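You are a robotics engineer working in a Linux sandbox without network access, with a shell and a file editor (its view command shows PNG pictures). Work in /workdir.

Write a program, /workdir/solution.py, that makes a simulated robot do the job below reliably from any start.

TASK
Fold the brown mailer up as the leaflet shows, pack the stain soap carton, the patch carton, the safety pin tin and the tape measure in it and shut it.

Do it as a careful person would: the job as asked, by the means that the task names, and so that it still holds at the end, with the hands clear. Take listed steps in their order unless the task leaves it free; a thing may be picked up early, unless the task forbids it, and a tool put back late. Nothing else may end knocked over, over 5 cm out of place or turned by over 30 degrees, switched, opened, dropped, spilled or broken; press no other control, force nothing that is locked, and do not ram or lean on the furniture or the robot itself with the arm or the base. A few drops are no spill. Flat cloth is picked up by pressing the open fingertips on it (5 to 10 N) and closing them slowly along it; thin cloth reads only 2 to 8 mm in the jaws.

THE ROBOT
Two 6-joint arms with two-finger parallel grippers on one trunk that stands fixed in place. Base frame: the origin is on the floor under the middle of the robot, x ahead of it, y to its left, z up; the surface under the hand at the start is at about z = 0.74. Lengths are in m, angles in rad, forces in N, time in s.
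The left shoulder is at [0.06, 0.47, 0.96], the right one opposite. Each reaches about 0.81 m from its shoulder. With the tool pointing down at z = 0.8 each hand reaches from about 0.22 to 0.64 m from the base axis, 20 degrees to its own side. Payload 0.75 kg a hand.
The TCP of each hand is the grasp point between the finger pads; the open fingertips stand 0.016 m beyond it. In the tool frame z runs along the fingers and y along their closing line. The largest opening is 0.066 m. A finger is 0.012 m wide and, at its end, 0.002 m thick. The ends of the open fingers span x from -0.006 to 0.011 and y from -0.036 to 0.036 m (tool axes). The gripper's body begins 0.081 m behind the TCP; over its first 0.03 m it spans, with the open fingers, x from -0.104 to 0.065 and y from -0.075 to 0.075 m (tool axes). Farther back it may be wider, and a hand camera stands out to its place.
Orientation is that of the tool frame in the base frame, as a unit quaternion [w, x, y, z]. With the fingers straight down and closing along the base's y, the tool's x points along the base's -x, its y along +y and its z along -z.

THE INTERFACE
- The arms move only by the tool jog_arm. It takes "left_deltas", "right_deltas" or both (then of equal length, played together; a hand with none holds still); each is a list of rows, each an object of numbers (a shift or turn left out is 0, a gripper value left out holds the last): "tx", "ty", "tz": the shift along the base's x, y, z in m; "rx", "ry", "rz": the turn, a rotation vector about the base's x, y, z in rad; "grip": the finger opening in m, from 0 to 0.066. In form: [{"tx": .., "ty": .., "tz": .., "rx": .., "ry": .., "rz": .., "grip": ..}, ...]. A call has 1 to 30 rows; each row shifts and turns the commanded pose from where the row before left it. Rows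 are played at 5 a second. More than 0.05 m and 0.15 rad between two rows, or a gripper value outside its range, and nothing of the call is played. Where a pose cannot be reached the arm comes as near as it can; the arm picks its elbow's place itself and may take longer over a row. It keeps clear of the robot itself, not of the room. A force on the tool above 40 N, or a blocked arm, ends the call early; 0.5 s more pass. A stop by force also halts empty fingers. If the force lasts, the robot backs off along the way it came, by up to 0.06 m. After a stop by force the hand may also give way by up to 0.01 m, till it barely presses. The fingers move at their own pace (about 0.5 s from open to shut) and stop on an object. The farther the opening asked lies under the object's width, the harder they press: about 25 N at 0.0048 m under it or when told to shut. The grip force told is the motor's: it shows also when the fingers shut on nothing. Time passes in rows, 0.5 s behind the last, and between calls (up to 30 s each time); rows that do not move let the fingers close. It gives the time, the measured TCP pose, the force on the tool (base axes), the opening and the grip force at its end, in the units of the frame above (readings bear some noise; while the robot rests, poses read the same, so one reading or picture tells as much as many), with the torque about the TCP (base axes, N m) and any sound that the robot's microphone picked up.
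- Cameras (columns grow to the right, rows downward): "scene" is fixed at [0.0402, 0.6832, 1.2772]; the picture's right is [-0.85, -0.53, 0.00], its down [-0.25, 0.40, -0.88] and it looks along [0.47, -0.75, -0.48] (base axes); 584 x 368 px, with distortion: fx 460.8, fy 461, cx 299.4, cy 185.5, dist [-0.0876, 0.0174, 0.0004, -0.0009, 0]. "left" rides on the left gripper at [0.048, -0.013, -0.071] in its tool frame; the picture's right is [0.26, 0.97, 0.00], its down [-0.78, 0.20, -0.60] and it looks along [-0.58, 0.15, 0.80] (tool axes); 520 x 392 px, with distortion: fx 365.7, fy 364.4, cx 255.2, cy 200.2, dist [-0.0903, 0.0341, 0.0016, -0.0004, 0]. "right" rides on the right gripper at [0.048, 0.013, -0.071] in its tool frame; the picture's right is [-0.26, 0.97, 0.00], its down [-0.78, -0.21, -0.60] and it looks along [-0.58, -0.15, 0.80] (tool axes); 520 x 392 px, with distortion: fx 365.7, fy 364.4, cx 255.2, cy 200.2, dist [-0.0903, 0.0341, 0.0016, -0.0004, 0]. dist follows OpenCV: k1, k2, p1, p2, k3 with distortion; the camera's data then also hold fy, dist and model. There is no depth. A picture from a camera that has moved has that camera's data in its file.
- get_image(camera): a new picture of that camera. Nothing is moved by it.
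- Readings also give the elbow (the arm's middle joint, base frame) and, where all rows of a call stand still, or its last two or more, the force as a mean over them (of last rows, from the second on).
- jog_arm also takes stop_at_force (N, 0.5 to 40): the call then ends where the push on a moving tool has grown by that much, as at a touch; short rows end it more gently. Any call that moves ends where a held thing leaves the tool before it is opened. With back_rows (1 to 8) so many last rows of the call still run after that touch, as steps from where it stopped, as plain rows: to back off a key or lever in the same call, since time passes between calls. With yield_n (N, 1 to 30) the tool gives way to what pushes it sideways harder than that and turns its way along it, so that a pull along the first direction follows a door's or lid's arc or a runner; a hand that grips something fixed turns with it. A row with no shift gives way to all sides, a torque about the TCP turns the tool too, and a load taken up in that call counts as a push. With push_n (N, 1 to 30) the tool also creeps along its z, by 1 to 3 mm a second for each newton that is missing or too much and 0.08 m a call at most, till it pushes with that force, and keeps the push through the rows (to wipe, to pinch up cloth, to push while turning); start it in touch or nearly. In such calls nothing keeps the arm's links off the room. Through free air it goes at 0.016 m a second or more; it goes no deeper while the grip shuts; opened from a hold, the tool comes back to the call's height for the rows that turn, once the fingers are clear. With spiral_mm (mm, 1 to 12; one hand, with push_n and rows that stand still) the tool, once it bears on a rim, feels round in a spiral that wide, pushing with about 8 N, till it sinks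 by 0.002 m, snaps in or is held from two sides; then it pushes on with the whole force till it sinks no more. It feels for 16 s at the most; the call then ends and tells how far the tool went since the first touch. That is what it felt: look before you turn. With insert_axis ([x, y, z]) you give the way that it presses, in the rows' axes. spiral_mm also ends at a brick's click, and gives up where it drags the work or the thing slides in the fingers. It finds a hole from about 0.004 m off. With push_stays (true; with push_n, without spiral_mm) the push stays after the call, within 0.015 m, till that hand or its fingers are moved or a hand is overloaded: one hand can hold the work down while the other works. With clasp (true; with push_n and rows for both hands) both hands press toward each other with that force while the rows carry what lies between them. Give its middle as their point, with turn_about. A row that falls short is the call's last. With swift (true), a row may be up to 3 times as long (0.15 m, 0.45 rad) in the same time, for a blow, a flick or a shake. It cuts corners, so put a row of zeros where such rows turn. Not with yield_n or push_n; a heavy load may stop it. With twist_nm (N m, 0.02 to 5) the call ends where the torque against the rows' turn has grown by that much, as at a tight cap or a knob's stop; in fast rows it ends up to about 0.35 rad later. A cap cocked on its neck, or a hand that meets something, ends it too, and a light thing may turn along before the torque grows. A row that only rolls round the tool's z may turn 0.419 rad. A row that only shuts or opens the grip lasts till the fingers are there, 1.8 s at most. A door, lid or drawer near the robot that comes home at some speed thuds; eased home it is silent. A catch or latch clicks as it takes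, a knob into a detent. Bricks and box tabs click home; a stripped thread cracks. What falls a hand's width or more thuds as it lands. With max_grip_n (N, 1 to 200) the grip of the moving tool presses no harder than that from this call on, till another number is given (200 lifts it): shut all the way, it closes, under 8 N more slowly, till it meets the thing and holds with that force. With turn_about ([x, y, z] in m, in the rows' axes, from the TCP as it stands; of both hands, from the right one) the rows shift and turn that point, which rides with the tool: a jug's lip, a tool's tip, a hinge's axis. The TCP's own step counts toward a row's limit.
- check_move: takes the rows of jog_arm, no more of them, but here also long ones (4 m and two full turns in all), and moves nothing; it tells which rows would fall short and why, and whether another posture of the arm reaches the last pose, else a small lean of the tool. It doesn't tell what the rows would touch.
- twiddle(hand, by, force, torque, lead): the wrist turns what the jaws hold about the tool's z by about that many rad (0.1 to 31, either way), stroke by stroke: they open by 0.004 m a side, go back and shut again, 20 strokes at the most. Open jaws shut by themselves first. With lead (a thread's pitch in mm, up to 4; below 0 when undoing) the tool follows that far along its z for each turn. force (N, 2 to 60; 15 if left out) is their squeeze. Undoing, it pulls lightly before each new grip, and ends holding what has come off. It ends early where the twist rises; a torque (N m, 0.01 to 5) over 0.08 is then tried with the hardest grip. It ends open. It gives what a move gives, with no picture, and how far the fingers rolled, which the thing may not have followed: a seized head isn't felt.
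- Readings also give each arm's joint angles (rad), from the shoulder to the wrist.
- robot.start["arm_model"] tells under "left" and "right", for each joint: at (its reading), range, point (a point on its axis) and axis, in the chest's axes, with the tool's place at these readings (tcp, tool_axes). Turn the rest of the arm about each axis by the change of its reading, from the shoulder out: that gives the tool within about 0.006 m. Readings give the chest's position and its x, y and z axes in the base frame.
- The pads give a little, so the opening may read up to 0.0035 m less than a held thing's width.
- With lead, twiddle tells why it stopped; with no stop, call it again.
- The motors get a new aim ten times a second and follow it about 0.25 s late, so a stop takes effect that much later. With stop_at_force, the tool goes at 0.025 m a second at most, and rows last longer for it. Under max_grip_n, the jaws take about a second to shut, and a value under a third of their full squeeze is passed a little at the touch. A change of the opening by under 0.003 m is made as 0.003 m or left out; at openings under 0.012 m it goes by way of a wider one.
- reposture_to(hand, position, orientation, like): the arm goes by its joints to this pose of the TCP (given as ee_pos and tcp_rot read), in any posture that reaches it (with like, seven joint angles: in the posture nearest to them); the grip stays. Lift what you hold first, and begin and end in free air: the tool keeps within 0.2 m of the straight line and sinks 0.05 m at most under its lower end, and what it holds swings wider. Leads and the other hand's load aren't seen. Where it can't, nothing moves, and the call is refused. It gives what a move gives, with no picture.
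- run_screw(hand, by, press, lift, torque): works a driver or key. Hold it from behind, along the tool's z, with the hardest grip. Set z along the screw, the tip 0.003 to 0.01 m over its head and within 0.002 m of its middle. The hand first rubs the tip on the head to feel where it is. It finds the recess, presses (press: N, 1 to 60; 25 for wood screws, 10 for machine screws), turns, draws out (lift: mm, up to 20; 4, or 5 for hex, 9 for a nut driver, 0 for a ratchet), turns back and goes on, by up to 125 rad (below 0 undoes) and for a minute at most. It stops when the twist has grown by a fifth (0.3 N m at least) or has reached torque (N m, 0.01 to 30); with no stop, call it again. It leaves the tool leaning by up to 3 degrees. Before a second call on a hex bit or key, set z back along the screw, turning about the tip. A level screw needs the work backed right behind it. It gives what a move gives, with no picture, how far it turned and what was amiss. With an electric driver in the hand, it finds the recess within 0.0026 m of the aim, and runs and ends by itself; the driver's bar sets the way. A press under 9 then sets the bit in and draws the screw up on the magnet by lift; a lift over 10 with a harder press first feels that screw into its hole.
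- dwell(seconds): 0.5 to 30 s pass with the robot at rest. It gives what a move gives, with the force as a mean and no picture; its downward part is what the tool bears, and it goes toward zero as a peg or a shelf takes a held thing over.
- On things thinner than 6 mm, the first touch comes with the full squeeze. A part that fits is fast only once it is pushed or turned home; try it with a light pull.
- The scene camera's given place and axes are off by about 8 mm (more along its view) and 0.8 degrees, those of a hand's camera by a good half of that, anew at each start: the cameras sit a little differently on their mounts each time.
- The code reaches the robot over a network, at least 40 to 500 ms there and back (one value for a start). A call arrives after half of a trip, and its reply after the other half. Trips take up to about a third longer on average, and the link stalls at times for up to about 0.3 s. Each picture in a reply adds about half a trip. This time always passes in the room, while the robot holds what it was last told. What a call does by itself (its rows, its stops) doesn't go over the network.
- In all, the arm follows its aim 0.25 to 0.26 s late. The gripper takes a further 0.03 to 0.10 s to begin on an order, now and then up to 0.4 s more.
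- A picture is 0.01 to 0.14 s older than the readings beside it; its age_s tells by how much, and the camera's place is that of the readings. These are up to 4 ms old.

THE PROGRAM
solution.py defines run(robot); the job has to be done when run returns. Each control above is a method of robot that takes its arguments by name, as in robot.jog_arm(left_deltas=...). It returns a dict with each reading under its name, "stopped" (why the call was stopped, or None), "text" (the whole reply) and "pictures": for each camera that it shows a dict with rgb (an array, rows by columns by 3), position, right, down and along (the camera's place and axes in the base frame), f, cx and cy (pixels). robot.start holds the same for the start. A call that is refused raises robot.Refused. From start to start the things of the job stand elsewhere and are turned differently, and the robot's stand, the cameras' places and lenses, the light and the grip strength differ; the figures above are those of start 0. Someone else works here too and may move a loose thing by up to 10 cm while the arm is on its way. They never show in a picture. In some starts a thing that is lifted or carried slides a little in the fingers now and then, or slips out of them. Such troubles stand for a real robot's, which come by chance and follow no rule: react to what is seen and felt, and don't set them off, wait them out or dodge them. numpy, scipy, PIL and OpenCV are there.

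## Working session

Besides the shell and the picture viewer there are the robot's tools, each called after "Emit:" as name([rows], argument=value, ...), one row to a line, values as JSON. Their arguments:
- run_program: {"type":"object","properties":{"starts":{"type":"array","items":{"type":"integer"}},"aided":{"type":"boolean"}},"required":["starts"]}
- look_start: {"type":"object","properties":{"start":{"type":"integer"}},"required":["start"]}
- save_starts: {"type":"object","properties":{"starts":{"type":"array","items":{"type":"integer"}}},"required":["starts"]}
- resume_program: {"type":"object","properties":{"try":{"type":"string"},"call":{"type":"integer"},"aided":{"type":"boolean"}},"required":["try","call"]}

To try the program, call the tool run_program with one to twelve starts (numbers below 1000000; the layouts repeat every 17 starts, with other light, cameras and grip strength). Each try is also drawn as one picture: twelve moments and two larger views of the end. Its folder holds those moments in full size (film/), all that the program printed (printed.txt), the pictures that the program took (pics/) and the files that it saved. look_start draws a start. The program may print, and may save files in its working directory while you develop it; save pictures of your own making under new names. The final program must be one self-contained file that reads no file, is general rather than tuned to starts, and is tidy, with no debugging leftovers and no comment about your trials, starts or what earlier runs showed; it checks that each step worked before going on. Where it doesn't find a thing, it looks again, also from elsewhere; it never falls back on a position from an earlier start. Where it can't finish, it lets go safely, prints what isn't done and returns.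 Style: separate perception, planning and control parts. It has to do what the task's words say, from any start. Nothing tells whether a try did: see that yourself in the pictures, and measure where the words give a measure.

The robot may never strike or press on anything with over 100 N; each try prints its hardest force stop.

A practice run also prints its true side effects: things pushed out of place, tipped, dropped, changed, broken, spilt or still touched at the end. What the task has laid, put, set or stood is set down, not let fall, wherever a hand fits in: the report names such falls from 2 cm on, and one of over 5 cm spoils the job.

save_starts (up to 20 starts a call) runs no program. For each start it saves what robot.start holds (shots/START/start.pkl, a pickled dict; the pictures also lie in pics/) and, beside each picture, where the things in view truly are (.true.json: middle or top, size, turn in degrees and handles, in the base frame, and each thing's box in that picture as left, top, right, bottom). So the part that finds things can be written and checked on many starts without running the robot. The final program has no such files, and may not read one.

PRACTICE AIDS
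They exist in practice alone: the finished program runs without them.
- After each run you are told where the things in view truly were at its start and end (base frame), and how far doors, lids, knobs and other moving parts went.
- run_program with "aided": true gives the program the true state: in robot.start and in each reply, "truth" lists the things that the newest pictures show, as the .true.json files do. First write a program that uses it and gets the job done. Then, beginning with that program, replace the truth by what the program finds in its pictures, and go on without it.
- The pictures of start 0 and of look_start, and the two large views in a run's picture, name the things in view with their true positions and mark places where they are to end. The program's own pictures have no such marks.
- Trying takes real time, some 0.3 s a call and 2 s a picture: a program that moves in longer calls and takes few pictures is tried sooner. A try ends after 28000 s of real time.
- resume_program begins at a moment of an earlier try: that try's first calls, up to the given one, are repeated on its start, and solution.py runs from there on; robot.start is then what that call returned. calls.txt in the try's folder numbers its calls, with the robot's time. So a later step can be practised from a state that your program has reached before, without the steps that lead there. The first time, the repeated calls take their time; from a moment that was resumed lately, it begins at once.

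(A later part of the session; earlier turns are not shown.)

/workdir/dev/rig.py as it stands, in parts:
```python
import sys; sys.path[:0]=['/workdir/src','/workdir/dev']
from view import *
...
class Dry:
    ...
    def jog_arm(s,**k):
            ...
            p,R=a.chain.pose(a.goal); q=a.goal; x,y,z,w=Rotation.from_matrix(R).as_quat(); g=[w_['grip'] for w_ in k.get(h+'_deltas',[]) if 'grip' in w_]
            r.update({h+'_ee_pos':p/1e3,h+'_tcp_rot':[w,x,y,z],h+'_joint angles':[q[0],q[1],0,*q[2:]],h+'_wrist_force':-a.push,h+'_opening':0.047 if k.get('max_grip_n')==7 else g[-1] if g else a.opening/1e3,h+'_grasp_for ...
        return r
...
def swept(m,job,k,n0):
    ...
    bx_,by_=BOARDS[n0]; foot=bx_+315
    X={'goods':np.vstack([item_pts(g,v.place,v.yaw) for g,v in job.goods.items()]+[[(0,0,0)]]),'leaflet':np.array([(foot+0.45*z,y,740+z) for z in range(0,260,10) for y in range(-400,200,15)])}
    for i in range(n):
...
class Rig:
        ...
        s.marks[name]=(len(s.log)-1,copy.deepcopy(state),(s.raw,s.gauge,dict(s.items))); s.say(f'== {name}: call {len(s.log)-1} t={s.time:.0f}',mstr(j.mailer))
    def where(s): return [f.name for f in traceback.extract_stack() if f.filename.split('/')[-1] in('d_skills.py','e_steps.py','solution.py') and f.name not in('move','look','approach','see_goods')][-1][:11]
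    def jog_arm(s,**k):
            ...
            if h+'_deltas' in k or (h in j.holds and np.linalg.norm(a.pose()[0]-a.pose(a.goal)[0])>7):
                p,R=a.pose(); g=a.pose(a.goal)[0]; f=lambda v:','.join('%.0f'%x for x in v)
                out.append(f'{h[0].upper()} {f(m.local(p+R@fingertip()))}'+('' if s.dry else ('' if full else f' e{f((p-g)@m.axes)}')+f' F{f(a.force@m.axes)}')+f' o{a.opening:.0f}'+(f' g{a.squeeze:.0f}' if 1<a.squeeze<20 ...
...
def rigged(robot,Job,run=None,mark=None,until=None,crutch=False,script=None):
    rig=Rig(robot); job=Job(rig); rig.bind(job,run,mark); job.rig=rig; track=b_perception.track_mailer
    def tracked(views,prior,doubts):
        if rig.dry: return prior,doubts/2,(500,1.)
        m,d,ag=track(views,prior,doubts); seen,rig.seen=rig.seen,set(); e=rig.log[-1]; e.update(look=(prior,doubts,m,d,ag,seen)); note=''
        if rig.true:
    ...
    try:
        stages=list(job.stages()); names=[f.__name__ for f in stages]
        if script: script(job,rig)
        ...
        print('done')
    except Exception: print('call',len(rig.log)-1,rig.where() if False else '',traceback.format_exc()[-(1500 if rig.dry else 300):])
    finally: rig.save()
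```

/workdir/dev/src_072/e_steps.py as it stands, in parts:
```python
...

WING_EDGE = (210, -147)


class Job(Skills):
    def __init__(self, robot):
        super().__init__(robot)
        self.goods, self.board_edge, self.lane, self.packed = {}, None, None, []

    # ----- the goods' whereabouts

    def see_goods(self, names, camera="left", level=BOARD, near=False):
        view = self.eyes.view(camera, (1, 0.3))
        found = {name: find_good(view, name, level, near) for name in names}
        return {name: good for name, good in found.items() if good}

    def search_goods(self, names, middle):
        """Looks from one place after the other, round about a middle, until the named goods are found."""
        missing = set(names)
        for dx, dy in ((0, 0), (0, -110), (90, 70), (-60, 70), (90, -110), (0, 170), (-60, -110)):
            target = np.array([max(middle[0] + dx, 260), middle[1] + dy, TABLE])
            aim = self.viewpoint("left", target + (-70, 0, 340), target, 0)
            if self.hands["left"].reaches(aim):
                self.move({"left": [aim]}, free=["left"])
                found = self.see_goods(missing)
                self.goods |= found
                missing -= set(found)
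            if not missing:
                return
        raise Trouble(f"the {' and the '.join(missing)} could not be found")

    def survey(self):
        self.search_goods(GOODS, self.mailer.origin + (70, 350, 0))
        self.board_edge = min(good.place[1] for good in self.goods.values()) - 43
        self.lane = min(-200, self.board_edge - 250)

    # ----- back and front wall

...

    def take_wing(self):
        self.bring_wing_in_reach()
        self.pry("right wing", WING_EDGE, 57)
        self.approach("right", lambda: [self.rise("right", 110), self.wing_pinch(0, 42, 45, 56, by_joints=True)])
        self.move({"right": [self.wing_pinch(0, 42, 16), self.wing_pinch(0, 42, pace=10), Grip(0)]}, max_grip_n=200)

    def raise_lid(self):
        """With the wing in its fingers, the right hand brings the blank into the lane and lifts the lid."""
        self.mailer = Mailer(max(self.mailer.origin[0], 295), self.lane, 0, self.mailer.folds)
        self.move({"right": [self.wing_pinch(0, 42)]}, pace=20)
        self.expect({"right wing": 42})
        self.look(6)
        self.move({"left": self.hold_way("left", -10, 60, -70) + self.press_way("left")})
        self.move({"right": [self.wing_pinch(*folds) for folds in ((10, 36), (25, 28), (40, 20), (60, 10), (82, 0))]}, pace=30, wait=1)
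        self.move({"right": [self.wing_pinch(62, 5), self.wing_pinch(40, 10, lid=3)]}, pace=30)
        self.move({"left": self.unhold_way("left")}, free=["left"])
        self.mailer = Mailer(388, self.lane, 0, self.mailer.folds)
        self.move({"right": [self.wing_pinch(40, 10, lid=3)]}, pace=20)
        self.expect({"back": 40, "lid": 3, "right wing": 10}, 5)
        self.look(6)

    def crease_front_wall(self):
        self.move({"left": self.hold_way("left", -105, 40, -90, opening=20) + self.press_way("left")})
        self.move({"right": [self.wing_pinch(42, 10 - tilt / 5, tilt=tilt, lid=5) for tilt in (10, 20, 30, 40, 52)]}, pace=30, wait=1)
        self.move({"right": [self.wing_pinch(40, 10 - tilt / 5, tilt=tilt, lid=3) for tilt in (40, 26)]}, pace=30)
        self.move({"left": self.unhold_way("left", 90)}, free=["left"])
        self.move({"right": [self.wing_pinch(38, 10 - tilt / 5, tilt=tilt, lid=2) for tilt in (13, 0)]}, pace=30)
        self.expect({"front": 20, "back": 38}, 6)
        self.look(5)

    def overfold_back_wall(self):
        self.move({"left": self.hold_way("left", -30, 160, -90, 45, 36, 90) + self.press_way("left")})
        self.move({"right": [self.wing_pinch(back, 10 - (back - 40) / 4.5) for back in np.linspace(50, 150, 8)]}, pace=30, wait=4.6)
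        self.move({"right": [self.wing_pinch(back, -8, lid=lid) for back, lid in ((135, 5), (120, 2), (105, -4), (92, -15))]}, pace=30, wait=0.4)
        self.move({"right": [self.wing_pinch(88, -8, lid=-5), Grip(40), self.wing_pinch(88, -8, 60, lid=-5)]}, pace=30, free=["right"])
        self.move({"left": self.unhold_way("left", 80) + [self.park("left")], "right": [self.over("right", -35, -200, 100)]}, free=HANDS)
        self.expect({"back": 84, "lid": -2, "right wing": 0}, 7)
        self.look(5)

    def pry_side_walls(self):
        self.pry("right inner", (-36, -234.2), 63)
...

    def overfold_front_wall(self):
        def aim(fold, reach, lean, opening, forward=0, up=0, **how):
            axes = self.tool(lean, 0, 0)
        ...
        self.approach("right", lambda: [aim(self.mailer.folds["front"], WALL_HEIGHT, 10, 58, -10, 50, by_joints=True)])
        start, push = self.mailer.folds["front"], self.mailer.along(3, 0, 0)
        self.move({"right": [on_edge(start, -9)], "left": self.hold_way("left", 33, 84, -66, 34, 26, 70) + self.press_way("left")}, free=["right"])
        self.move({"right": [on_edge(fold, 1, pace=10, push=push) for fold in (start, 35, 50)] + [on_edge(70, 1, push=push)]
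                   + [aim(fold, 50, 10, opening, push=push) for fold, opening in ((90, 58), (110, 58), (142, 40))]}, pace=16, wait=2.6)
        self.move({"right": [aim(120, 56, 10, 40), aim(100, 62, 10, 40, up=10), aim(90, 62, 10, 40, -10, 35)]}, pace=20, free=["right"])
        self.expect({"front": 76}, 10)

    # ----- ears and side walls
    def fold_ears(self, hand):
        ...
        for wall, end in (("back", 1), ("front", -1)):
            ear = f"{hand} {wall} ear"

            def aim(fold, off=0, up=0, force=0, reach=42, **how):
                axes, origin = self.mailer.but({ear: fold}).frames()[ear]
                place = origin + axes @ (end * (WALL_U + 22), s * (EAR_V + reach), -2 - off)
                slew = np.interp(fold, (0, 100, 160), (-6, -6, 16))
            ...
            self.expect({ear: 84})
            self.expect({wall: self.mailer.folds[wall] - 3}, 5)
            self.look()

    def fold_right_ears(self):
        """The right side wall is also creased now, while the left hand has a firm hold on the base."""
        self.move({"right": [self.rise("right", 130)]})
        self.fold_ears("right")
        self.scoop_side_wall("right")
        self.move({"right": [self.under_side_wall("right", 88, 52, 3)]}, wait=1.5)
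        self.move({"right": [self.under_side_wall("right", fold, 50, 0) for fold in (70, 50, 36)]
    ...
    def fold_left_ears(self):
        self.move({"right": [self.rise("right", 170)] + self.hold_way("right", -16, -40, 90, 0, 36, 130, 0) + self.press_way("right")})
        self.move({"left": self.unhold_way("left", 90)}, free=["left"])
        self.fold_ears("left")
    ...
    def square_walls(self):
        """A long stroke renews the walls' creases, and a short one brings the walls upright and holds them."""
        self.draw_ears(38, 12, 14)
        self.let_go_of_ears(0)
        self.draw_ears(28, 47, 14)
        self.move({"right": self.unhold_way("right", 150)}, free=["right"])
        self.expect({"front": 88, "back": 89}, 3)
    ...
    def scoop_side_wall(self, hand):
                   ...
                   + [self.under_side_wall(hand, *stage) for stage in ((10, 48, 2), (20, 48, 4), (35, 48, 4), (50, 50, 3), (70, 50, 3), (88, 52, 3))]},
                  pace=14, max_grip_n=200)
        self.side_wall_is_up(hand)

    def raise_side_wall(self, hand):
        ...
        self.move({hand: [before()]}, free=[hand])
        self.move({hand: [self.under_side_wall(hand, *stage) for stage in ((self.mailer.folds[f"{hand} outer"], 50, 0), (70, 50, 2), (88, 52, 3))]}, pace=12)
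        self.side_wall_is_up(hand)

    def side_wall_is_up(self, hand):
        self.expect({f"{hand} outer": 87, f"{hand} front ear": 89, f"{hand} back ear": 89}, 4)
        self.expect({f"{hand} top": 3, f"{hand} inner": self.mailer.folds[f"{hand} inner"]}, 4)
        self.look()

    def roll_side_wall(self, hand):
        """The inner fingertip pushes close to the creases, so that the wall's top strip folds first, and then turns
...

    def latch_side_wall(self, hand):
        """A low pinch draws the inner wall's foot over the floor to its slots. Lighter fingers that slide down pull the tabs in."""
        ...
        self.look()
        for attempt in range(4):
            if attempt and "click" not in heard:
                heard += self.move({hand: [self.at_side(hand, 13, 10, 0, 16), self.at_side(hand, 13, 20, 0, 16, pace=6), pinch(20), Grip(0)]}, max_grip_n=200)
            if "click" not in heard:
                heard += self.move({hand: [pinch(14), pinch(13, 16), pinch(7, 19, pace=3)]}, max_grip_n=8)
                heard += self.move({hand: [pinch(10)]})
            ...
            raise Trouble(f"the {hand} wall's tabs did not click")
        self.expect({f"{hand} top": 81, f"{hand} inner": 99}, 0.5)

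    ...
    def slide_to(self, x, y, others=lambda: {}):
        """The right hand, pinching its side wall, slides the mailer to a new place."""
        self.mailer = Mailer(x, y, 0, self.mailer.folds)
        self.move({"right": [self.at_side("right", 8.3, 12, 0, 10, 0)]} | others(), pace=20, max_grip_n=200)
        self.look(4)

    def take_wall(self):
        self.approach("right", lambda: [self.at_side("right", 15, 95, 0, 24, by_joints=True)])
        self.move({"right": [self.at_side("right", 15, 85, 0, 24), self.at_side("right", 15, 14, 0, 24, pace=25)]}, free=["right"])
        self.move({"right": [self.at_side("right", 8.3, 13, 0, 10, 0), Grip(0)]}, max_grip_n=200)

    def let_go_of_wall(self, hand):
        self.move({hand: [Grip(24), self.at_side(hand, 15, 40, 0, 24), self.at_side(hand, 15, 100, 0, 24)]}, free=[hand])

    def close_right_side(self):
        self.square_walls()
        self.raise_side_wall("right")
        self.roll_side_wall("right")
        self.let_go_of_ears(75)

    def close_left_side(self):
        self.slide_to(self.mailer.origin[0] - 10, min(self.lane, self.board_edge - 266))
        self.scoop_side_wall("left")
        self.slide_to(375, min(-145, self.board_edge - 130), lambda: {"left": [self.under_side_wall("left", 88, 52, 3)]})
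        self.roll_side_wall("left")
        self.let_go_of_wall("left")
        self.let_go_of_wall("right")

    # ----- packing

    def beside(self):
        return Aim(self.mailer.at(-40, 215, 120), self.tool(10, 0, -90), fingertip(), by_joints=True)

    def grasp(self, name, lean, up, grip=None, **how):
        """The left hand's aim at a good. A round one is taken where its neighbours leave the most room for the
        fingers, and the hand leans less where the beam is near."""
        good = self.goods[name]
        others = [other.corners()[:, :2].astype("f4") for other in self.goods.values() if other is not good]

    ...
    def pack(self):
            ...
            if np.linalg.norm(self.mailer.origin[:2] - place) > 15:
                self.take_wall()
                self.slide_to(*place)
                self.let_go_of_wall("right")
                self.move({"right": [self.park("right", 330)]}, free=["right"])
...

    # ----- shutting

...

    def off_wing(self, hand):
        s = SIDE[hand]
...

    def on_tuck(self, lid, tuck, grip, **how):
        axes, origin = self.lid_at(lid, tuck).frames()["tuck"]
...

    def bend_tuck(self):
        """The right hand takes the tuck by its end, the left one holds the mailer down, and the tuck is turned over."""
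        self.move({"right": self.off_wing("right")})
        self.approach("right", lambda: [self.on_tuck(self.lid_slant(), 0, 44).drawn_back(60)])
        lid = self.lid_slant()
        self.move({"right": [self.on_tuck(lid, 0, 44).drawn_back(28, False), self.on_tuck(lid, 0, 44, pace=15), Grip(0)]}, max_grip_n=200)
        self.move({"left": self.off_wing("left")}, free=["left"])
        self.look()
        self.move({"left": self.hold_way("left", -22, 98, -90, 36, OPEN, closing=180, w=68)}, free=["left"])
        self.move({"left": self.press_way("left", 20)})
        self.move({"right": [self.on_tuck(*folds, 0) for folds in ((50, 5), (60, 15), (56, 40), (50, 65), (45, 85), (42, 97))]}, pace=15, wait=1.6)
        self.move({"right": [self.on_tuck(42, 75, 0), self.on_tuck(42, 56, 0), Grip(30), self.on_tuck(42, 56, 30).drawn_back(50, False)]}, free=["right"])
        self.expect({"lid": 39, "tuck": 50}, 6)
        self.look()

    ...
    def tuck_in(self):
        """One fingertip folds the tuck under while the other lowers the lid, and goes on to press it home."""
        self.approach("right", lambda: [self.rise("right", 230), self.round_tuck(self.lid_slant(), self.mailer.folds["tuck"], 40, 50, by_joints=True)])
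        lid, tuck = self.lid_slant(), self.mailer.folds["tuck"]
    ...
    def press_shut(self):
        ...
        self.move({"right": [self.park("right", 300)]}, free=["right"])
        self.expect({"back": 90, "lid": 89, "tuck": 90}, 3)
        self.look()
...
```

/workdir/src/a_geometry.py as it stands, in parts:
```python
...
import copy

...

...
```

```bash
cd /workdir && cat > dev/edit.py <<'E'
def edit(path,*pairs):
    s=open(path).read()
    for a,b in pairs:
        assert s.count(a)==1,(path,a,s.count(a))
        s=s.replace(a,b)
    open(path,'w').write(s)
def between(path,a,b,new):
    s=open(path).read(); assert s.count(a)==1,a; i=s.index(a); j=s.index(b,i) if b else len(s); open(path,'w').write(s[:i]+new+s[j:])
E
python - <<'E'
import sys; sys.path[:0]=['/workdir/dev']
from edit import *
P='src/e_steps.py'
between(P,'WING_EDGE = ','    def survey','''WING_EDGE = (210, -147)
# For each good: its place in the mailer (u, v), and how far the hand tilts away from a side wall and leans away from the lid.
SLOTS = {"patch carton": (6, 52, -6, 18), "tape measure": (32, -56, 17, 24), "safety pin tin": (-24, -56, 17, 4), "stain soap carton": (4, -5, 0, 8)}


class Job(Skills):
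    """Each step can be begun again, with empty hands, from whatever state it was left in."""

    def __init__(self, robot):
        super().__init__(robot)
        self.goods, self.packed, self.carried, self.dropped = {}, {}, None, None
        self.board_edge, self.lane, self.latched = None, None, set()

    # ----- the goods' whereabouts

    def see_goods(self, names, level=BOARD, near=False):
        view = self.eyes.view("left", (1, 0.3))
        found = {name: find_good(view, name, level, near) for name in names}
        return {name: good for name, good in found.items() if good}

    def search_goods(self, names, middle):
        """Looks from one place after the other, round about a middle, until the named goods are found."""
        missing = set(names)
        for dx, dy in ((0, 0), (0, -110), (90, 70), (-60, 70), (90, -110), (0, 170), (-60, -110), (0, -220)):
            target = np.array([max(middle[0] + dx, 260), middle[1] + dy, TABLE])
            aim = self.viewpoint("left", target + (-70, 0, 355), target, 0)
            if self.hands["left"].reaches(aim):
                self.move({"left": [aim]}, free=["left"])
                found = self.see_goods(missing)
                self.goods |= found
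                missing -= set(found)
            if not missing:
                return
        raise Trouble(f"the {' and the '.join(missing)} could not be found")

''')
between(P,'    def take_wing','    def pry_side_walls','''    def take_wing(self):
        def aim(*how, **more):
            folds = self.mailer.folds
            return self.wing_pinch(*((0, 42) if flat else (folds["back"], folds["right wing"])), *how, lid=0 if flat else folds["lid"], **more)
        if self.hands["right"].pinches():
            return
        flat = self.mailer.folds["back"] < 15
        if flat:
            self.bring_wing_in_reach()
            self.pry("right wing", WING_EDGE, 57)
        self.approach("right", lambda: [self.rise("right", 110), aim(45, 56, by_joints=True)])
        self.move({"right": [aim(16), aim(pace=10), Grip(0)]}, max_grip_n=200)
        self.check_pinch("right")

    def raise_lid(self):
        """With the wing in its fingers, the right hand brings the blank into the lane and lifts the lid."""
        self.take_wing()
        if self.mailer.folds["back"] < 25:
            self.mailer = Mailer(max(self.mailer.origin[0], 295), self.lane, 0, self.mailer.folds)
            self.move({"right": [self.wing_pinch(0, 42)]}, pace=20)
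            self.expect({"back": 0, "right wing": 42})
            self.look(6)
            self.hold("left", -10, 60, -70)
            self.move({"right": [self.wing_pinch(*folds) for folds in ((10, 36), (25, 28), (40, 20), (60, 10), (82, 0))]}, pace=30, wait=1)
            self.move({"right": [self.wing_pinch(62, 5), self.wing_pinch(40, 10, lid=3)]}, pace=30)
            self.move({"left": self.unhold_way("left")}, free=["left"])
        self.mailer = Mailer(388, self.lane, 0, self.mailer.folds)
        self.move({"right": [self.wing_pinch(40, 10, lid=3)]}, pace=20)
        self.expect({"back": 40, "lid": 3, "right wing": 10}, 5)
        self.look(6)
        self.check_pinch("right")

    def crease_front_wall(self):
        """The left hand holds the front wall down, and the right one tilts all the rest."""
        if not self.hands["right"].pinches():
            self.raise_lid()
        self.hold("left", -105, 40, -90, opening=20)
        self.move({"right": [self.wing_pinch(42, 10 - tilt / 5, tilt=tilt, lid=5) for tilt in (10, 20, 30, 40, 52)]}, pace=30, wait=1)
        self.move({"right": [self.wing_pinch(40, 10 - tilt / 5, tilt=tilt, lid=3) for tilt in (40, 26)]}, pace=30)
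        self.move({"left": self.unhold_way("left", 90)}, free=["left"])
        self.move({"right": [self.wing_pinch(38, 10 - tilt / 5, tilt=tilt, lid=2) for tilt in (13, 0)]}, pace=30)
        self.expect({"front": 20, "back": 38}, 6)
        self.look(5)
        self.check("front", 10)

    def overfold_back_wall(self):
        """Card springs back, so each wall is first folded far beyond its place."""
        self.take_wing()
        self.hold("left", -30, 160, -90, 45, 36, 90)
        self.move({"right": [self.wing_pinch(back, 10 - (back - 40) / 4.5) for back in np.linspace(50, 150, 8)]}, pace=30, wait=4.6)
        self.move({"right": [self.wing_pinch(back, -8, lid=lid) for back, lid in ((135, 5), (120, 2), (105, -4), (92, -15))]}, pace=30, wait=0.4)
        self.move({"right": [self.wing_pinch(88, -8, lid=-5), Grip(40), self.wing_pinch(88, -8, 60, lid=-5)]}, pace=30, free=["right"])
        self.move({"left": self.unhold_way("left", 80) + [self.park("left")], "right": [self.over("right", -35, -200, 100)]}, free=HANDS)
        self.expect({"back": 84, "lid": -2, "right wing": 0}, 7)
        self.look(5)
        self.check("back", 72)

''')
edit(P,
('''        start, push = self.mailer.folds["front"], self.mailer.along(3, 0, 0)
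        self.move({"right": [on_edge(start, -9)], "left": self.hold_way("left", 33, 84, -66, 34, 26, 70) + self.press_way("left")}, free=["right"])
        self.move({"right": [on_edge(fold, 1, pace=10, push=push) for fold in (start, 35, 50)] + [on_edge(70, 1, push=push)]
''','''        start, push = self.mailer.folds["front"], self.mailer.along(3, 0, 0)
        self.move({"right": [on_edge(start, -9)]}, free=["right"])
        self.hold_base("left")
        self.move({"right": [on_edge(max(fold, start), 1, pace=10, push=push) for fold in (0, 35, 50)] + [on_edge(max(70, start), 1, push=push)]
'''),
('''        self.expect({"front": 76}, 10)
''','''        self.move({"right": [self.rise("right", 130)]}, free=["right"])
        self.expect({"front": 76}, 10)
        self.look()
        self.check("front", 62)
'''),
('''    def overfold_front_wall(self):
''','''    def hold_base(self, hand):
        """A hand holds the mailer down between its front and back wall."""
        if hand == "left":
            self.hold("left", 33, 84, -66, 34, 26, 70)
        elif hand not in self.holds:
            self.move({"right": [self.rise("right", 170)]})
            self.hold("right", -16, -40, 90, 0, 36, 130, 0)

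    def overfold_front_wall(self):
'''),
('''            ear = f"{hand} {wall} ear"

''','''            ear = f"{hand} {wall} ear"
            if self.mailer.folds[ear] > 70:
                continue

'''),
('''self.mailer.folds[wall] - 3}, 5)
            self.look()
''','''self.mailer.folds[wall] - 3}, 5)
            self.look()
'''),
('''        self.move({"right": [self.rise("right", 130)]})
        self.fold_ears("right")
        self.scoop_side_wall("right")
''','''        self.hold_base("left")
        self.fold_ears("right")
        self.lift_side_wall("right")
'''),
('''        self.move({"right": [self.rise("right", 170)] + self.hold_way("right", -16, -40, 90, 0, 36, 130, 0) + self.press_way("right")})
''','''        self.hold_base("right")
'''),
('''        self.draw_ears(38, 12, 14)
        self.let_go_of_ears(0)
        self.draw_ears(28, 47, 14)
''','''        self.hold_base("right")
        self.draw_ears(38, 12, 14)
        self.let_go_of_ears(0)
        self.draw_ears(28, 46, 15)
'''),
('''    def side_wall_is_up(self, hand):
        self.expect({f"{hand} outer": 87,''','''    def lift_side_wall(self, hand):
        (self.scoop_side_wall if self.mailer.folds[f"{hand} outer"] < 25 else self.raise_side_wall)(hand)
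        self.expect({f"{hand} outer": 85,'''),
('''                  pace=14, max_grip_n=200)
        self.side_wall_is_up(hand)
''','''                  pace=14, max_grip_n=200)
'''),
(''', (88, 52, 3))]}, pace=12)
        self.side_wall_is_up(hand)
''',''', (88, 52, 3))]}, pace=12)
'''),
('''f"{hand} back ear": 89}, 4)
        self.expect({f"{hand} top": 3, f"{hand} inner": self.mailer.folds[f"{hand} inner"]}, 4)
''','''f"{hand} back ear": 89}, 5)
        self.expect({f"{hand} top": 3, f"{hand} inner": self.mailer.folds[f"{hand} inner"]}, 4)
'''))
between(P,'    def roll_side_wall','    def latch_side_wall','''    def get_behind_flap(self, hand):
        """The outer fingertip pushes the flap's edge inward, so that the inner finger can come down outside it."""
        for swing in (28, 40, 52):
            way = [self.at_side(hand, -6, 74, 60, OPEN, finger=-1), self.at_side(hand, -3, 94, 68, OPEN, finger=-1),
                   self.on_inner_wall(hand, 3, 20, 26, 70, OPEN, 2, -1), self.on_inner_wall(hand, 8, swing, 26, 72, OPEN, 2.5, -1)]
            way += [self.on_inner_wall(hand, 8, swing, 26, 72, opening, 2.5, -1) for opening in (50, 34, 18, 0)]
            self.move({hand: way + [Grip(0)]}, pace=20)
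            if not self.hands[hand].pinches():
                return
            self.move({hand: [Grip(OPEN)]})
        raise Trouble(f"the {hand} flap stays between the fingers")

    def roll_side_wall(self, hand):
        """The inner fingertip pushes close to the creases, so that the wall's top strip folds first, and then turns
        the inner wall down. The outer finger stays behind the wall."""
        def aim(*where, **how):
            return self.at_side(hand, *where, **how)

        top_strip = (0, 25, 14, 44, 16, 1.5), (12, 27, 14, 42, 14, 4), (25, 28, 14, 39, 12, 4), (45, 30, 14, 35, 8, 4), (65, 32, 14, 28, 5, 4), (85, 35, 15, 20, 3, 4)
        inner_wall = (85, 50, 25, 14, 2, 3), (85, 62, 36, 7, 2, 3), (85, 70, 46, 2, 2, 3)
        self.get_behind_flap(hand)
        self.move({hand: [aim(-8, 94, 60), aim(-24, 86, 50), aim(-10, 85, 46)]}, pace=20)
        self.expect({f"{hand} outer": 80, f"{hand} inner": max(self.mailer.folds[f"{hand} inner"], 22)})
        self.look()
        self.move({hand: [self.on_inner_wall(hand, *stage) for stage in top_strip]}, pace=20, wait=1)
        self.move({hand: [self.on_inner_wall(hand, *stage) for stage in inner_wall] + [aim(30, 10, 0, 33, pace=6, push=-2 * UP)]}, pace=10, twist=0.1, wait=0.2)
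        self.expect({f"{hand} outer": 89, f"{hand} top": 94, f"{hand} inner": 62}, 3)
        self.look()
        self.latch_side_wall(hand)

''')
edit(P,
('''        for attempt in range(4):
            if attempt''','''        for attempt, (grip, force) in enumerate(((8, 19), (8, 19), (11, 25), (14, 30))):
            if attempt'''),
('''pinch(13, 16), pinch(7, 19, pace=3)]}, max_grip_n=8)''','''pinch(13, force - 3), pinch(7, force, pace=3)]}, max_grip_n=grip)'''),
('''        self.expect({f"{hand} top": 81,''','''        self.latched.add(hand)
        self.expect({f"{hand} top": 81,'''),
('''    def take_wall(self):
''','''    def take_wall(self):
        if self.hands["right"].pinches():
            return
'''),
('''0, 10, 0), Grip(0)]}, max_grip_n=200)

    def let_go_of_wall''','''0, 10, 0), Grip(0)]}, max_grip_n=200)
        self.check_pinch("right")

    def let_go_of_wall'''),
('''        self.mailer = Mailer(x, y, 0, self.mailer.folds)
        self.move({"right": [self.at_side("right", 8.3, 12''','''        self.take_wall()
        self.mailer = Mailer(x, y, 0, self.mailer.folds)
        self.move({"right": [self.at_side("right", 8.3, 12'''))
between(P,'    def close_right_side','    # ----- packing','''    def close_right_side(self):
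        if "right" not in self.latched:
            self.square_walls()
            self.lift_side_wall("right")
            self.roll_side_wall("right")
            self.let_go_of_ears(75)

    def close_left_side(self):
        """The wall is scooped up clear of the goods' board, and rolled over where the left hand reaches well."""
        place = 375, min(-145, self.board_edge - 130)
        if "left" in self.latched:
            return
        if self.mailer.folds["left outer"] < 25:
            self.slide_to(self.mailer.origin[0] - 10, min(self.lane, self.board_edge - 266))
            self.lift_side_wall("left")
            self.slide_to(*place, lambda: {"left": [self.under_side_wall("left", 88, 52, 3)]})
        else:
            self.slide_to(*place)
            self.lift_side_wall("left")
        self.roll_side_wall("left")
        self.let_go_of_wall("left")
        self.let_go_of_wall("right")

''')
between(P,'    def grasp(','    # ----- shutting','''    def bring_box(self, x, y):
        if np.linalg.norm(self.mailer.origin[:2] - (x, y)) > 15:
            self.slide_to(x, y)
            self.let_go_of_wall("right")
            self.move({"right": [self.park("right", 330)]}, free=["right"])

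    def finger_room(self, good, yaw):
        """How far the open fingers at a good keep from the mailer and from the other goods."""
        def room(corners, reach):
            return min(distance_to(corners, good.place + side * reach * heading(yaw + 90)) for side in (-1, 1))
        others = [other.corners() for name, other in self.goods.items() if name != good.name and name not in self.packed]
        box = np.array([self.mailer.at(*corner) for corner in block((-68, 68), (-105, 105), (0,))])
        return room(box, 37) - 20, min([room(other, 37) for other in others] + [np.inf])

    def grasp_yaw(self, good):
        """A carton is taken across its width, a round thing where the fingers have the most room."""
        if good.is_carton:
            return (good.yaw + 90) % 180 - 90
        return max(range(-75, 91, 15), key=lambda yaw: min(12, *self.finger_room(good, yaw)) - abs(yaw) / 30)

    def grasp(self, name, up, grip=None, **how):
        """The left hand's aim at a good. The hand leans as it will in the mailer, but less where the beam is near."""
        good = self.goods[name]
        across = heading(self.grasp_yaw(good) - 90)
        for lean in range(SLOTS[name][3], -24, -4):
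            axes = turn(across * lean * DEG) @ tool_axes(-UP, across)
            if off_beam(good.place + 9 * UP + (HAND_CORNERS - fingertip()) @ axes.T) > 8:
                break
        return Aim(good.place + up * UP, axes, fingertip(), grip, **how)

    def still_there(self, name, slack, near=False):
        """Looks at a good from where the left hand is, and tells whether it lies where it was thought to."""
        before, good = self.goods[name], self.see_goods([name], self.goods[name].place[2], near).get(name)
        if good is None:
            self.move({"left": [self.rise("left", 130)]})
            self.search_goods([name], before.place)
            return False
        good.place[2] = np.clip(good.place[2], TABLE, BOARD)
        self.goods[name] = good
        return np.linalg.norm(good.place[:2] - before.place[:2]) < slack

    def holds_good(self, name):
        return abs(self.hands["left"].opening - GOODS[name][1]) < 6 and self.hands["left"].squeeze > 2

    def take(self, name):
        """Lifts one of the goods. Gives the middle of its underside in the tool's frame."""
        self.move({"left": [self.rise("left", 100), self.beside()]})
        for _ in range(6):
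            good = self.goods[name]
            if self.finger_room(good, self.grasp_yaw(good))[0] < -8:
                self.bring_box(self.mailer.origin[0], min(self.mailer.origin[1] - 30, good.place[1] - 185))
            self.move({"left": [self.grasp(name, 80, OPEN, by_joints=True)]}, free=["left"])
            if not self.still_there(name, 15):
                continue
            self.move({"left": [self.grasp(name, 30)]}, free=["left"])
            if not self.still_there(name, 8, near=True):
                self.move({"left": [self.rise("left", 88)]})
                continue
            self.move({"left": [self.grasp(name, 8, pace=12), self.grasp(name, 8), Grip(0)]}, max_grip_n=7)
            tcp, axes = self.hands["left"].pose()
            if self.holds_good(name):
                self.carried = name
                self.move({"left": [self.grasp(name, 30, pace=15), self.grasp(name, 80), self.beside()]}, free=["left"])
                return (self.goods[name].place - tcp) @ axes
            self.move({"left": [Grip(OPEN), self.grasp(name, 80)]}, free=["left"])
        raise Trouble(f"the {name} could not be picked up")

    def floor_at(self, name, u, v):
        """The height at which a good comes to lie at a place in the mailer: on the floor, or on what is in its way."""
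        corners = Good(name, (u, v, 0), 0).corners()
        return max([CARD] + [other.place[2] + other.height for other in self.packed.values() if depth_of_overlap(corners, other.corners()) > 5])

    def put(self, name, foot):
        """Sets the held thing down in the mailer. Where the hand has to tilt more to reach, it keeps farther from the left wall."""
        (u, v, tilt, lean), width = SLOTS[name], GOODS[name][1]
        floor = self.floor_at(name, u, v)

        def slanted(slant, up, grip, how):
            axes = turn(self.mailer.along(-slant * DEG, 0)) @ turn(self.mailer.along(0, -lean * DEG)) @ self.tool(0, 0, -90)
            place = self.mailer.at(u, min(v, 90 - width / 2 - 52 * np.tan((22 + slant) * DEG)), floor + width / 2 * abs(sin(slant)))
            return Aim(place + self.mailer.along(0, up * sin(slant) / 3, up), axes, foot, grip, **how)

        def aim(up, grip=None, **how):
            return self.in_reach("left", (slanted(slant, up, grip, how) for slant in range(tilt, 40)))
        self.approach("left", lambda: [aim(98 - floor, by_joints=True)])
        if not self.holds_good(name):
            raise Trouble(f"the {name} is no longer in the fingers")
        self.move({"left": [aim(25, pace=25), aim(1, pace=10), aim(1)]}, wait=0.2)
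        self.carried, self.goods[name] = None, Good(name, self.mailer.at(u, v, floor), self.mailer.yaw)
        self.move({"left": [Grip(self.hands["left"].opening + 5), aim(25, pace=12), aim(70), aim(98 - floor, OPEN)]}, free=["left"])

    def put_back(self):
        """What the left hand still carries is set down where it was taken. What it has lost is to be looked for."""
        name, self.carried = self.carried, None
        if name and self.holds_good(name):
            self.move({"left": [self.rise("left", 115), self.beside(), self.grasp(name, 80, by_joints=True), self.grasp(name, 25), self.grasp(name, 9, pace=10)]})
        elif name:
            self.dropped = self.hands["left"].where(fingertip())

    def is_packed(self, name):
        good = self.goods[name]
        u, v, _ = self.mailer.local(good.place)
        if abs(u) < 55 and abs(v) < 85:
            self.packed[name] = Good(name, (u, v, self.floor_at(name, u, v)), good.yaw - self.mailer.yaw)
        return name in self.packed

    def pack(self, name):
        if self.dropped is not None:
            self.search_goods([name], self.dropped)
            self.dropped = None
        if self.is_packed(name):
            return
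        foot = self.take(name)
        self.bring_box(346, min(-45, self.board_edge - 112))
        self.put(name, foot)
        self.still_there(name, 15)
        if not self.is_packed(name):
            raise Trouble(f"the {name} is not in the mailer")

''')
between(P,'    def off_wing','    def on_tuck','''    def off_wing(self, hand, axes):
        if self.hands[hand].pinches():
            self.move({hand: [Grip(14), self.on_wing(hand, 44, 91, 14, 18).drawn_back(50, False),
                              Aim(self.mailer.at(-50, 200 * SIDE[hand], 180), axes, fingertip(), 44, by_joints=True)]}, free=[hand])

    def fold_wings(self):
        """Both hands fold the wings in, and lower the lid until the wings are between the side walls."""
        def aim(hand, lid, wing, grip, *lean, **how):
            return self.on_wing(hand, lid, max(wing, self.mailer.folds[f"{hand} wing"]), grip, *lean, **how)
        self.move({"left": [self.rise("left", 100), self.beside(), self.park("left", 300)], "right": [self.park("right", 300)]}, free=HANDS)
        self.look()
        lid = self.lid_slant() + 4
        self.move({hand: [aim(hand, lid, 0, 40).drawn_back(55), aim(hand, lid, 0, 40, pace=25)] for hand in HANDS}, free=HANDS)
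        self.move({hand: [Grip(0)] + [aim(hand, 2, wing, 0) for wing in (15, 35, 55, 75, 96)] for hand in HANDS}, pace=20, twist=0.11, max_grip_n=200)
        self.expect({"lid": 0, "left wing": 95, "right wing": 95}, 4)
        for hand in HANDS:
            self.check_pinch(hand)
        self.look(4)
        self.move({hand: [self.on_wing(hand, lid, wing, 0, lean) for lid, wing, lean in ((12, 96, 22), (25, 94, 22), (44, 91, 18))] for hand in HANDS}, pace=15)
        self.expect({"lid": 39, "left wing": 89, "right wing": 89}, 4)

''')
between(P,'    def bend_tuck','        self.move({"right": [self.on_tuck(42, 75','''    def bend_tuck(self):
        """The right hand takes the tuck by its end, the left one holds the mailer down, and the tuck is turned over."""
        def aim(**how):
            return self.on_tuck(self.lid_slant(), self.mailer.folds["tuck"], 44, **how)
        self.off_wing("right", self.tool(55, 55))
        self.approach("right", lambda: [aim().drawn_back(60)])
        self.move({"right": [aim().drawn_back(28, False), aim(pace=15), Grip(0)]}, max_grip_n=200)
        self.check_pinch("right")
        self.off_wing("left", self.tool(36, -90, 180))
        self.look()
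        self.hold("left", -22, 98, -90, 36, OPEN, closing=180, w=68, force=20)
        stages = (52, 5), (66, 12), (58, 40), (50, 65), (45, 85), (42, 97)
        self.move({"right": [self.on_tuck(lid, tuck, 0) for lid, tuck in stages if tuck > self.mailer.folds["tuck"] - 10]}, pace=15, wait=1.6)
''')
edit(P,('self.expect({"lid": 39, "tuck": 50}, 6)\n        self.look()','self.expect({"lid": 35, "tuck": 50}, 6)\n        self.look()'),
('[self.rise("right", 230), self.round_tuck(self.lid_slant(), self.mailer.folds["tuck"], 40, 50, by_joints=True)]','[self.rise("right", 245), self.round_tuck(self.lid_slant(), self.mailer.folds["tuck"], 40, 62, by_joints=True)]'))
between(P,'''        self.expect({"back": 90, "lid": 89, "tuck": 90}, 3)''',None,'''        self.expect({"lid": 88}, 6)
        self.look()
        self.check("lid", 175 - self.mailer.folds["back"])

    def shut(self):
        folds = self.mailer.folds
        if self.lid_slant() < 74 or folds["tuck"] < 80:
            if self.lid_slant() < 26 or min(folds["left wing"], folds["right wing"]) < 75:
                self.fold_wings()
            self.bend_tuck()
            self.tuck_in()
        self.press_shut()

    # ----- the whole job

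    def steps(self):
        """What is to be done, the method that does it, and the creases that it works on."""
        lid = "back", "lid", "right wing"
        return [("find the flat mailer", self.calibrate, ()),
                ("find the goods", self.survey, ()),
                ("raise the lid", self.raise_lid, lid),
                ("crease the front wall", self.crease_front_wall, ("front", *lid)),
                ("fold up the back wall", self.overfold_back_wall, lid),
                ("lift the side flaps", self.pry_side_walls, ("right inner", "left inner")),
                ("fold up the front wall", self.overfold_front_wall, ("front",)),
                ("fold in the right ears", self.fold_right_ears, ("right front ear", "right back ear", "right outer")),
                ("fold in the left ears", self.fold_left_ears, ("left front ear", "left back ear")),
                ("roll over the right wall", self.close_right_side, ("right outer", "right inner")),
                ("roll over the left wall", self.close_left_side, ("left outer", "left inner")),
                *[(f"pack the {name}", functools.partial(self.pack, name), ()) for name in SLOTS],
                ("shut the mailer", self.shut, ("lid", "tuck", "left wing", "right wing"))]

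    def stand_clear(self):
        with contextlib.suppress(Trouble):
            self.put_back()
        self.let_go()

    def attempt(self, what, step, creases, tries=4):
        """Does a step. After trouble the hands stand clear, the mailer is looked at afresh, and the step is begun again."""
        self.at_work = creases
        for count in range(tries):
            try:
                if count:
                    self.look(10, lost=True)
                step()
                return True
            except Trouble as trouble:
                print(f"Trying to {what}: {trouble}")
                self.stand_clear()
        return False

    def work(self):
        steps = self.steps()
        while steps and self.attempt(*steps[0]):
            del steps[0]
        print("Not done: " + ", ".join(what for what, _, _ in steps) + "." if steps else "The mailer is folded, packed and shut.")
''')
edit('src/a_geometry.py',('import copy\n','import copy\nimport functools\n'),
('def fingertip(','''def outline_from_above(corners):
    return cv2.convexHull(corners[:, :2].astype("f4"))


def distance_to(corners, point):
    """How far a point is outside a convex thing, seen from above."""
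    return -cv2.pointPolygonTest(outline_from_above(corners), (float(point[0]), float(point[1])), True)


def depth_of_overlap(corners, others):
    """How far two convex things reach into each other, seen from above."""
    ways = np.array([heading(angle) for angle in range(0, 360, 10)])
    return ((corners @ ways.T).max(0) - (others @ ways.T).min(0)).min()


def fingertip('''))
edit('src/a_geometry.py',('''def outline_from_above(corners):
    return cv2.convexHull(corners[:, :2].astype("f4"))


''',''),('outline_from_above(corners), (float','cv2.convexHull(corners[:, :2].astype("f4")), (float'))
# rig
edit('dev/rig.py',
('def tracked(views,prior,doubts):','def tracked(views,prior,doubts,*more):'),
('track(views,prior,doubts);','track(views,prior,doubts,*more);'),
("'%.0f'%x","'%.0f'%x"),
("h+'_opening':0.047 if k.get('max_grip_n')==7 else g[-1] if g else a.opening/1e3,h+'_grasp_force':0","h+'_opening':0.047 if k.get('max_grip_n')==7 else max(g[-1],0.002*(s.job.rig.where()!='get_behind_')) if g else a.opening/1e3,h+'_grasp_force':7"),
("for g,v in job.goods.items()]","for g,v in job.goods.items() if g not in job.packed]"),
("not in('move','look','approach','see_goods')","not in('move','look','approach','see_goods','hold','attempt','work')"))
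between('dev/rig.py',"        stages=list(job.stages())","    except Exception:",'''        def name(f): return getattr(f,'__name__',None) or 'pack_'+f.args[0].split()[0]
        steps=job.steps(); names=[name(f) for _,f,_ in steps]; mark={'pack':'pack_stain'}.get(mark,mark); attempt=job.attempt
        job.steps=lambda:steps[names.index(mark)+1 if mark else 0:names.index(until)+1 if until else None]
        def attempted(what,f,creases):
            ok=attempt(what,f,creases)
            if ok and name(f)=='calibrate' and rig.raw:
                t=TP[np.argmin(np.abs(TP-rig.raw.state[:3]).sum(1))]; t=t if np.abs(t-rig.raw.state[:3]).max()<2 else rig.raw.state[:3]
                rig.gauge=Mailer(*t),copy.deepcopy(job.mailer); rig.take({}); rig.say('gauge',job.mailer.state[:3]-t)
            if ok: rig.mark(name(f))
            return ok
        job.attempt=attempted; clear=job.stand_clear
        job.stand_clear=lambda:(rig.say(len(rig.log)-1,'TROUBLE',sys.exc_info()[1]),clear())
        if script: script(job,rig)
        else: job.work()
        print('done')
''')
edit('src/b_perception.py',('''        self.report = least_squares(residuals, rough.x, loss="cauchy", f_scale=2.5, max_nfev=10)
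        *errors, shift = np.split(self.report.x * scales''','''        fine = least_squares(residuals, rough.x, loss="cauchy", f_scale=2.5, max_nfev=10)
        *errors, shift = np.split(fine.x * scales'''))
E
python dev/dry.py 5 | tail -42 | cut -c1-170
```

```text
92 draw_ears L -0,70,62 o46 g7 l.fing-1~lfe:-4@7 
93 square_wall R -16,-43,153 o36 g7 l.fing-1~lfe:-4@0 
94 raise_side_ R -55,-206,120 o66 g7 l.rail~lw:3@0 
95 raise_side_ R -39,-129,58 o66 g7 l.rail~lw:3@0 
96 raise_side_ R -39,-87,84 o66 g7 l.rail~lw:3@0 r.fing-1~rt:-5@1 r.fing-1~ri:-12@4 r.cam~ri:2@3 
97 get_behind_ R -32,-89,93 o0 g7 l.rail~lw:3@0 r.fing-1~ri:-4@7 r.fing+1~ri:-4@7 
98 roll_side_w R -22,-113,85 o2 g7 l.rail~lw:3@0 
99 roll_side_w R -20,-95,55 o27 g7 l.rail~lw:3@0 r.fing+1~ri:-14@4 r.fing-1~ro:-4@5 r.cam~ri:2@5 
100 roll_side_w R -22,-90,10 o33 g7 l.rail~lw:3@0 r.fing-1~ro:-7@8 r.cam~ri:-2@4 r.rail~ri:-12@7 r.body~ri:-27@8 r.fing-1~rt:-8@8 r.fing-1~ri:-8@8 r.d405~ri:-3@8 
101 latch_side_ R -22,-100,14 o2 g7 l.rail~lw:3@0 r.fing+1~ri:-8@4 r.fing-1~ro:-3@4 
102 let_go_of_e L 0,134,123 o46 g7 l.rail~lw:-4@2 r.fing-1~ro:-4@0 r.fing+1~ri:-3@0 
== close_right_side: call 102 t=315 @388,-200,0.0 F=89 B=89 L=-2 lfe=84 lbe=84 li=20 rfe=89 rbe=89 ro=90 rt=81 ri=99
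103 slide_to R -22,-100,12 o2 g7 r.fing-1~ro:-3@0 
104 scoop_side_ L -52,253,76 o66 g7 r.fing-1~ro:-4@0 r.fing+1~ri:-3@0 
105 scoop_side_ L -37,212,22 o66 g7 r.fing-1~ro:-4@0 r.fing+1~ri:-3@0 
106 scoop_side_ L -39,87,84 o66 g7 r.fing-1~ro:-4@0 r.fing+1~ri:-3@0 l.fing+1~li:-3@3 
107 slide_to L -39,87,84 o66 g7 | R -22,-100,12 o2 g7 l.fing+1~lt:-8@1 l.fing+1~li:-11@0 l.fing+1~lfe:-4@2 l.fing+1~lo:-5@2 r.fing+1~rfe:-10@2 r.fing+1~ro:-11@2 r.fing+1~
108 get_behind_ L -32,89,93 o0 g7 r.fing-1~ro:-4@0 r.fing+1~ri:-3@0 l.fing+1~li:-5@4 l.fing-1~li:-4@6 
109 roll_side_w L -22,113,85 o2 g7 r.fing-1~ro:-4@0 r.fing+1~ri:-3@0 
110 roll_side_w L -20,95,55 o27 g7 l.fing-1~li:-14@4 r.fing-1~ro:-4@0 r.fing+1~ri:-3@0 l.fing+1~lo:-4@5 l.cam~li:2@5 
111 roll_side_w L -22,90,10 o33 g7 l.fing+1~lo:-7@8 l.cam~li:-2@4 r.fing-1~ro:-4@0 r.fing+1~ri:-3@0 l.rail~li:-12@4 l.body~li:-27@8 l.fing+1~lt:-8@8 l.fing+1~li:-8@8 l.d4
112 latch_side_ L -22,100,14 o2 g7 r.fing-1~ro:-4@0 r.fing+1~ri:-3@0 l.fing-1~li:-8@4 l.fing+1~lo:-3@4 
113 let_go_of_w L -22,100,100 o24 g7 r.fing-1~ro:-4@0 r.fing+1~ri:-3@0 
== close_left_side: call 114 t=345 @375,-145,0.0 F=89 B=89 L=-2 lfe=89 lbe=89 lo=90 lt=81 li=99 rfe=89 rbe=89 ro=90 rt=81 ri=99
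122 take_wall R -22,-100,13 o2 g7 r.fing-1~ro:-3@0 r.fing+1~ri:-3@0 
123 slide_to R -22,-100,12 o2 g7 r.d405~rw:0@0 r.fing+1~rfe:-9@3 r.fing+1~ro:-12@3 r.fing+1~rt:-12@3 r.fing+1~ri:-8@3 r.fing-1~ro:-3@4 
== pack_patch: call 128 t=378 @346,-57,0.0 F=89 B=89 L=-2 lfe=89 lbe=89 lo=90 lt=81 li=99 rfe=89 rbe=89 ro=90 rt=81 ri=99
== pack_tape: call 136 t=395 @346,-57,0.0 F=89 B=89 L=-2 lfe=89 lbe=89 lo=90 lt=81 li=99 rfe=89 rbe=89 ro=90 rt=81 ri=99
== pack_safety: call 146 t=428 @346,-57,0.0 F=89 B=89 L=-2 lfe=89 lbe=89 lo=90 lt=81 li=99 rfe=89 rbe=89 ro=90 rt=81 ri=99
150 take L -43,239,16 o47 g7 l.d405~beam:9@1 
== pack_stain: call 154 t=445 @346,-57,0.0 F=89 B=89 L=-2 lfe=89 lbe=89 lo=90 lt=81 li=99 rfe=89 rbe=89 ro=90 rt=81 ri=99
157 fold_wings L 41,89,157 o2 g7 | R 41,-89,157 o2 g7 l.fing-1~lw:-3@0 r.fing+1~rw:-3@0 l.fing+1~lw:-5@2 r.fing-1~rw:-5@2 
165 bend_tuck R -40,-72,139 o2 g7 r.wrist~beam:10@7 r.cam~beam:11@7 
169 tuck_in R 0,-5,132 o56 g7 r.fing+1~T:-8@6 
170 tuck_in R -31,-5,79 o56 g7 r.fing+1~T:-13@3 r.fing-1~L:-14@7 r.cam~L:-5@4 r.cam~T:-11@5 r.cam~rw:4@5 r.rail~T:-12@9 r.body~T:-15@10 r.fing-1~T:-15@8 
171 tuck_in R -43,-5,68 o66 g7 r.fing-1~L:-7@12 
172 tuck_in R -43,-5,128 o66 g7 r.fing-1~L:-7@3 
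176 press_shut R -50,0,66 o66 g7 r.fing-1~L:-4@5 
177 press_shut R -50,0,125 o66 g7 r.fing-1~L:-3@4 
== shut: call 178 t=535 @346,-57,0.0 F=89 B=89 L=88 T=91 lfe=89 lbe=89 lo=90 lt=81 li=99 lw=89 rfe=89 rbe=89 ro=90 rt=81 ri=99 rw=89
The mailer is folded, packed and shut.
done
```

```bash
cd /workdir && timeout 570 python dev/dryall.py 2>&1 | cut -c1-260 | grep -v "~ri\|~li\|tuck_in"
```

```text
0 ok 81; 1 ok 81; 2 ok 81; 3 ok 81; 4 ok 81; 5 ok 81; 6 ok 81; 7 ok 81; 8 ok 81; 9 ok 81; 10 ok 81; 11 ok 81; 12 ok 81; 13 ok 81; 14 ok 81; 15 ok 81; 16 ok 81; 
pry_once r.d405~rw ALL 2
pry_once r.d405~L ALL 4
pry_once r.d405~lw ALL 2
hold_base l.rail~lw ALL 4
fold_ears r.d405~rw ALL 3
fold_ears r.rail~rw ALL -3
fold_ears r.rail~beam ALL -4
fold_ears l.d405~lw ALL 3
fold_ears l.rail~lw ALL -2
raise_side_ l.rail~lw ALL 3
get_behind_ l.rail~lw ALL 3
roll_side_w l.rail~lw ALL 3
latch_side_ l.rail~lw ALL 3
let_go_of_e l.rail~lw ALL -4
slide_to r.d405~rw ALL 0
bend_tuck r.wrist~beam ALL 10
bend_tuck r.cam~beam ALL 11
take l.d405~beam ALL 8
raise_lid l.rail~beam {10: 8}
hold_base l.cam~lo {10: 1}
hold_base l.cam~lt {10: 1}
overfold_fr l.cam~lo {10: 1}
overfold_fr l.cam~lt {10: 1}
fold_ears l.rail~lfe {10: 3}
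fold_ears l.cam~lo {10: 1}
fold_ears l.cam~lt {10: 1}
scoop_side_ l.cam~lo {10: 1}
scoop_side_ l.cam~lt {10: 1}
fold_right_ l.cam~lo {10: 1}
fold_right_ l.cam~lt {10: 1}
fold_left_e l.cam~lo {10: 4}
fold_left_e l.cam~lt {10: 4}
slide_to l.rail~lt {10: 4}
```

```bash
cd /workdir && python - <<'E'
import sys; sys.path[:0]=['/workdir/src','/workdir/dev']
from rig import *
import collections
W=collections.defaultdict(list)
for r in ('72.2','72.9','72.11','72.5','72.6','66.10','66.12','66.1','66.4','66.8'):
    L=load(r)
    for i,e in enumerate(L):
        if 'look' in e and i<(338 if r[:2]=='72' else 175):
            p,_,m,*_=e['look']
            for k in CREASES:
                d=m.folds[k]-p.folds[k]
                if abs(d)>12: W[e['where'],short(k)].append(round(d))
for k,v in W.items(): print(k,v)
E
```

```text
('pry_once', 'ri') [12]
```

```bash
cd /workdir && sed -i 's/self.chain.joints(aim.place, aim.axes, 0.06)/self.chain.joints(aim.place, aim.axes, 0.02)/' src/c_control.py && python dev/dryall.py 10 | grep "{\|ok" | cut -c1-100 | head -5; cat > dev/make.py <<'E'
import re,glob
parts=[re.sub(r'^from \w+ import \*\n+','',open(f).read()).strip('\n') for f in sorted(glob.glob('/workdir/src/*.py'))]
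open('/workdir/solution.py','w').write('\n\n\n'.join(parts)+'\n')
E
cat >> src/e_steps.py <<'E'


def run(robot):
    job = Job(robot)
    try:
        job.work()
    except robot.Refused as refusal:
        print(f"Not done: the robot refused a call ({refusal}).")
        job.stand_clear()
E
cat > dev/stub.py <<'E'
import sys
open('/workdir/solution.py','w').write(f'''import sys; sys.path[:0]=['/workdir/src','/workdir/dev']
from rig import *
from e_steps import *
{open(sys.argv[2]).read() if len(sys.argv)>2 else ""}
def run(robot): rigged(robot,Job{","+sys.argv[1] if len(sys.argv)>1 and sys.argv[1] else ""})
''')
E
python dev/stub.py; cat solution.py
```

```text
10 ok 81; 
import sys; sys.path[:0]=['/workdir/src','/workdir/dev']
from rig import *
from e_steps import *

def run(robot): rigged(robot,Job)
```

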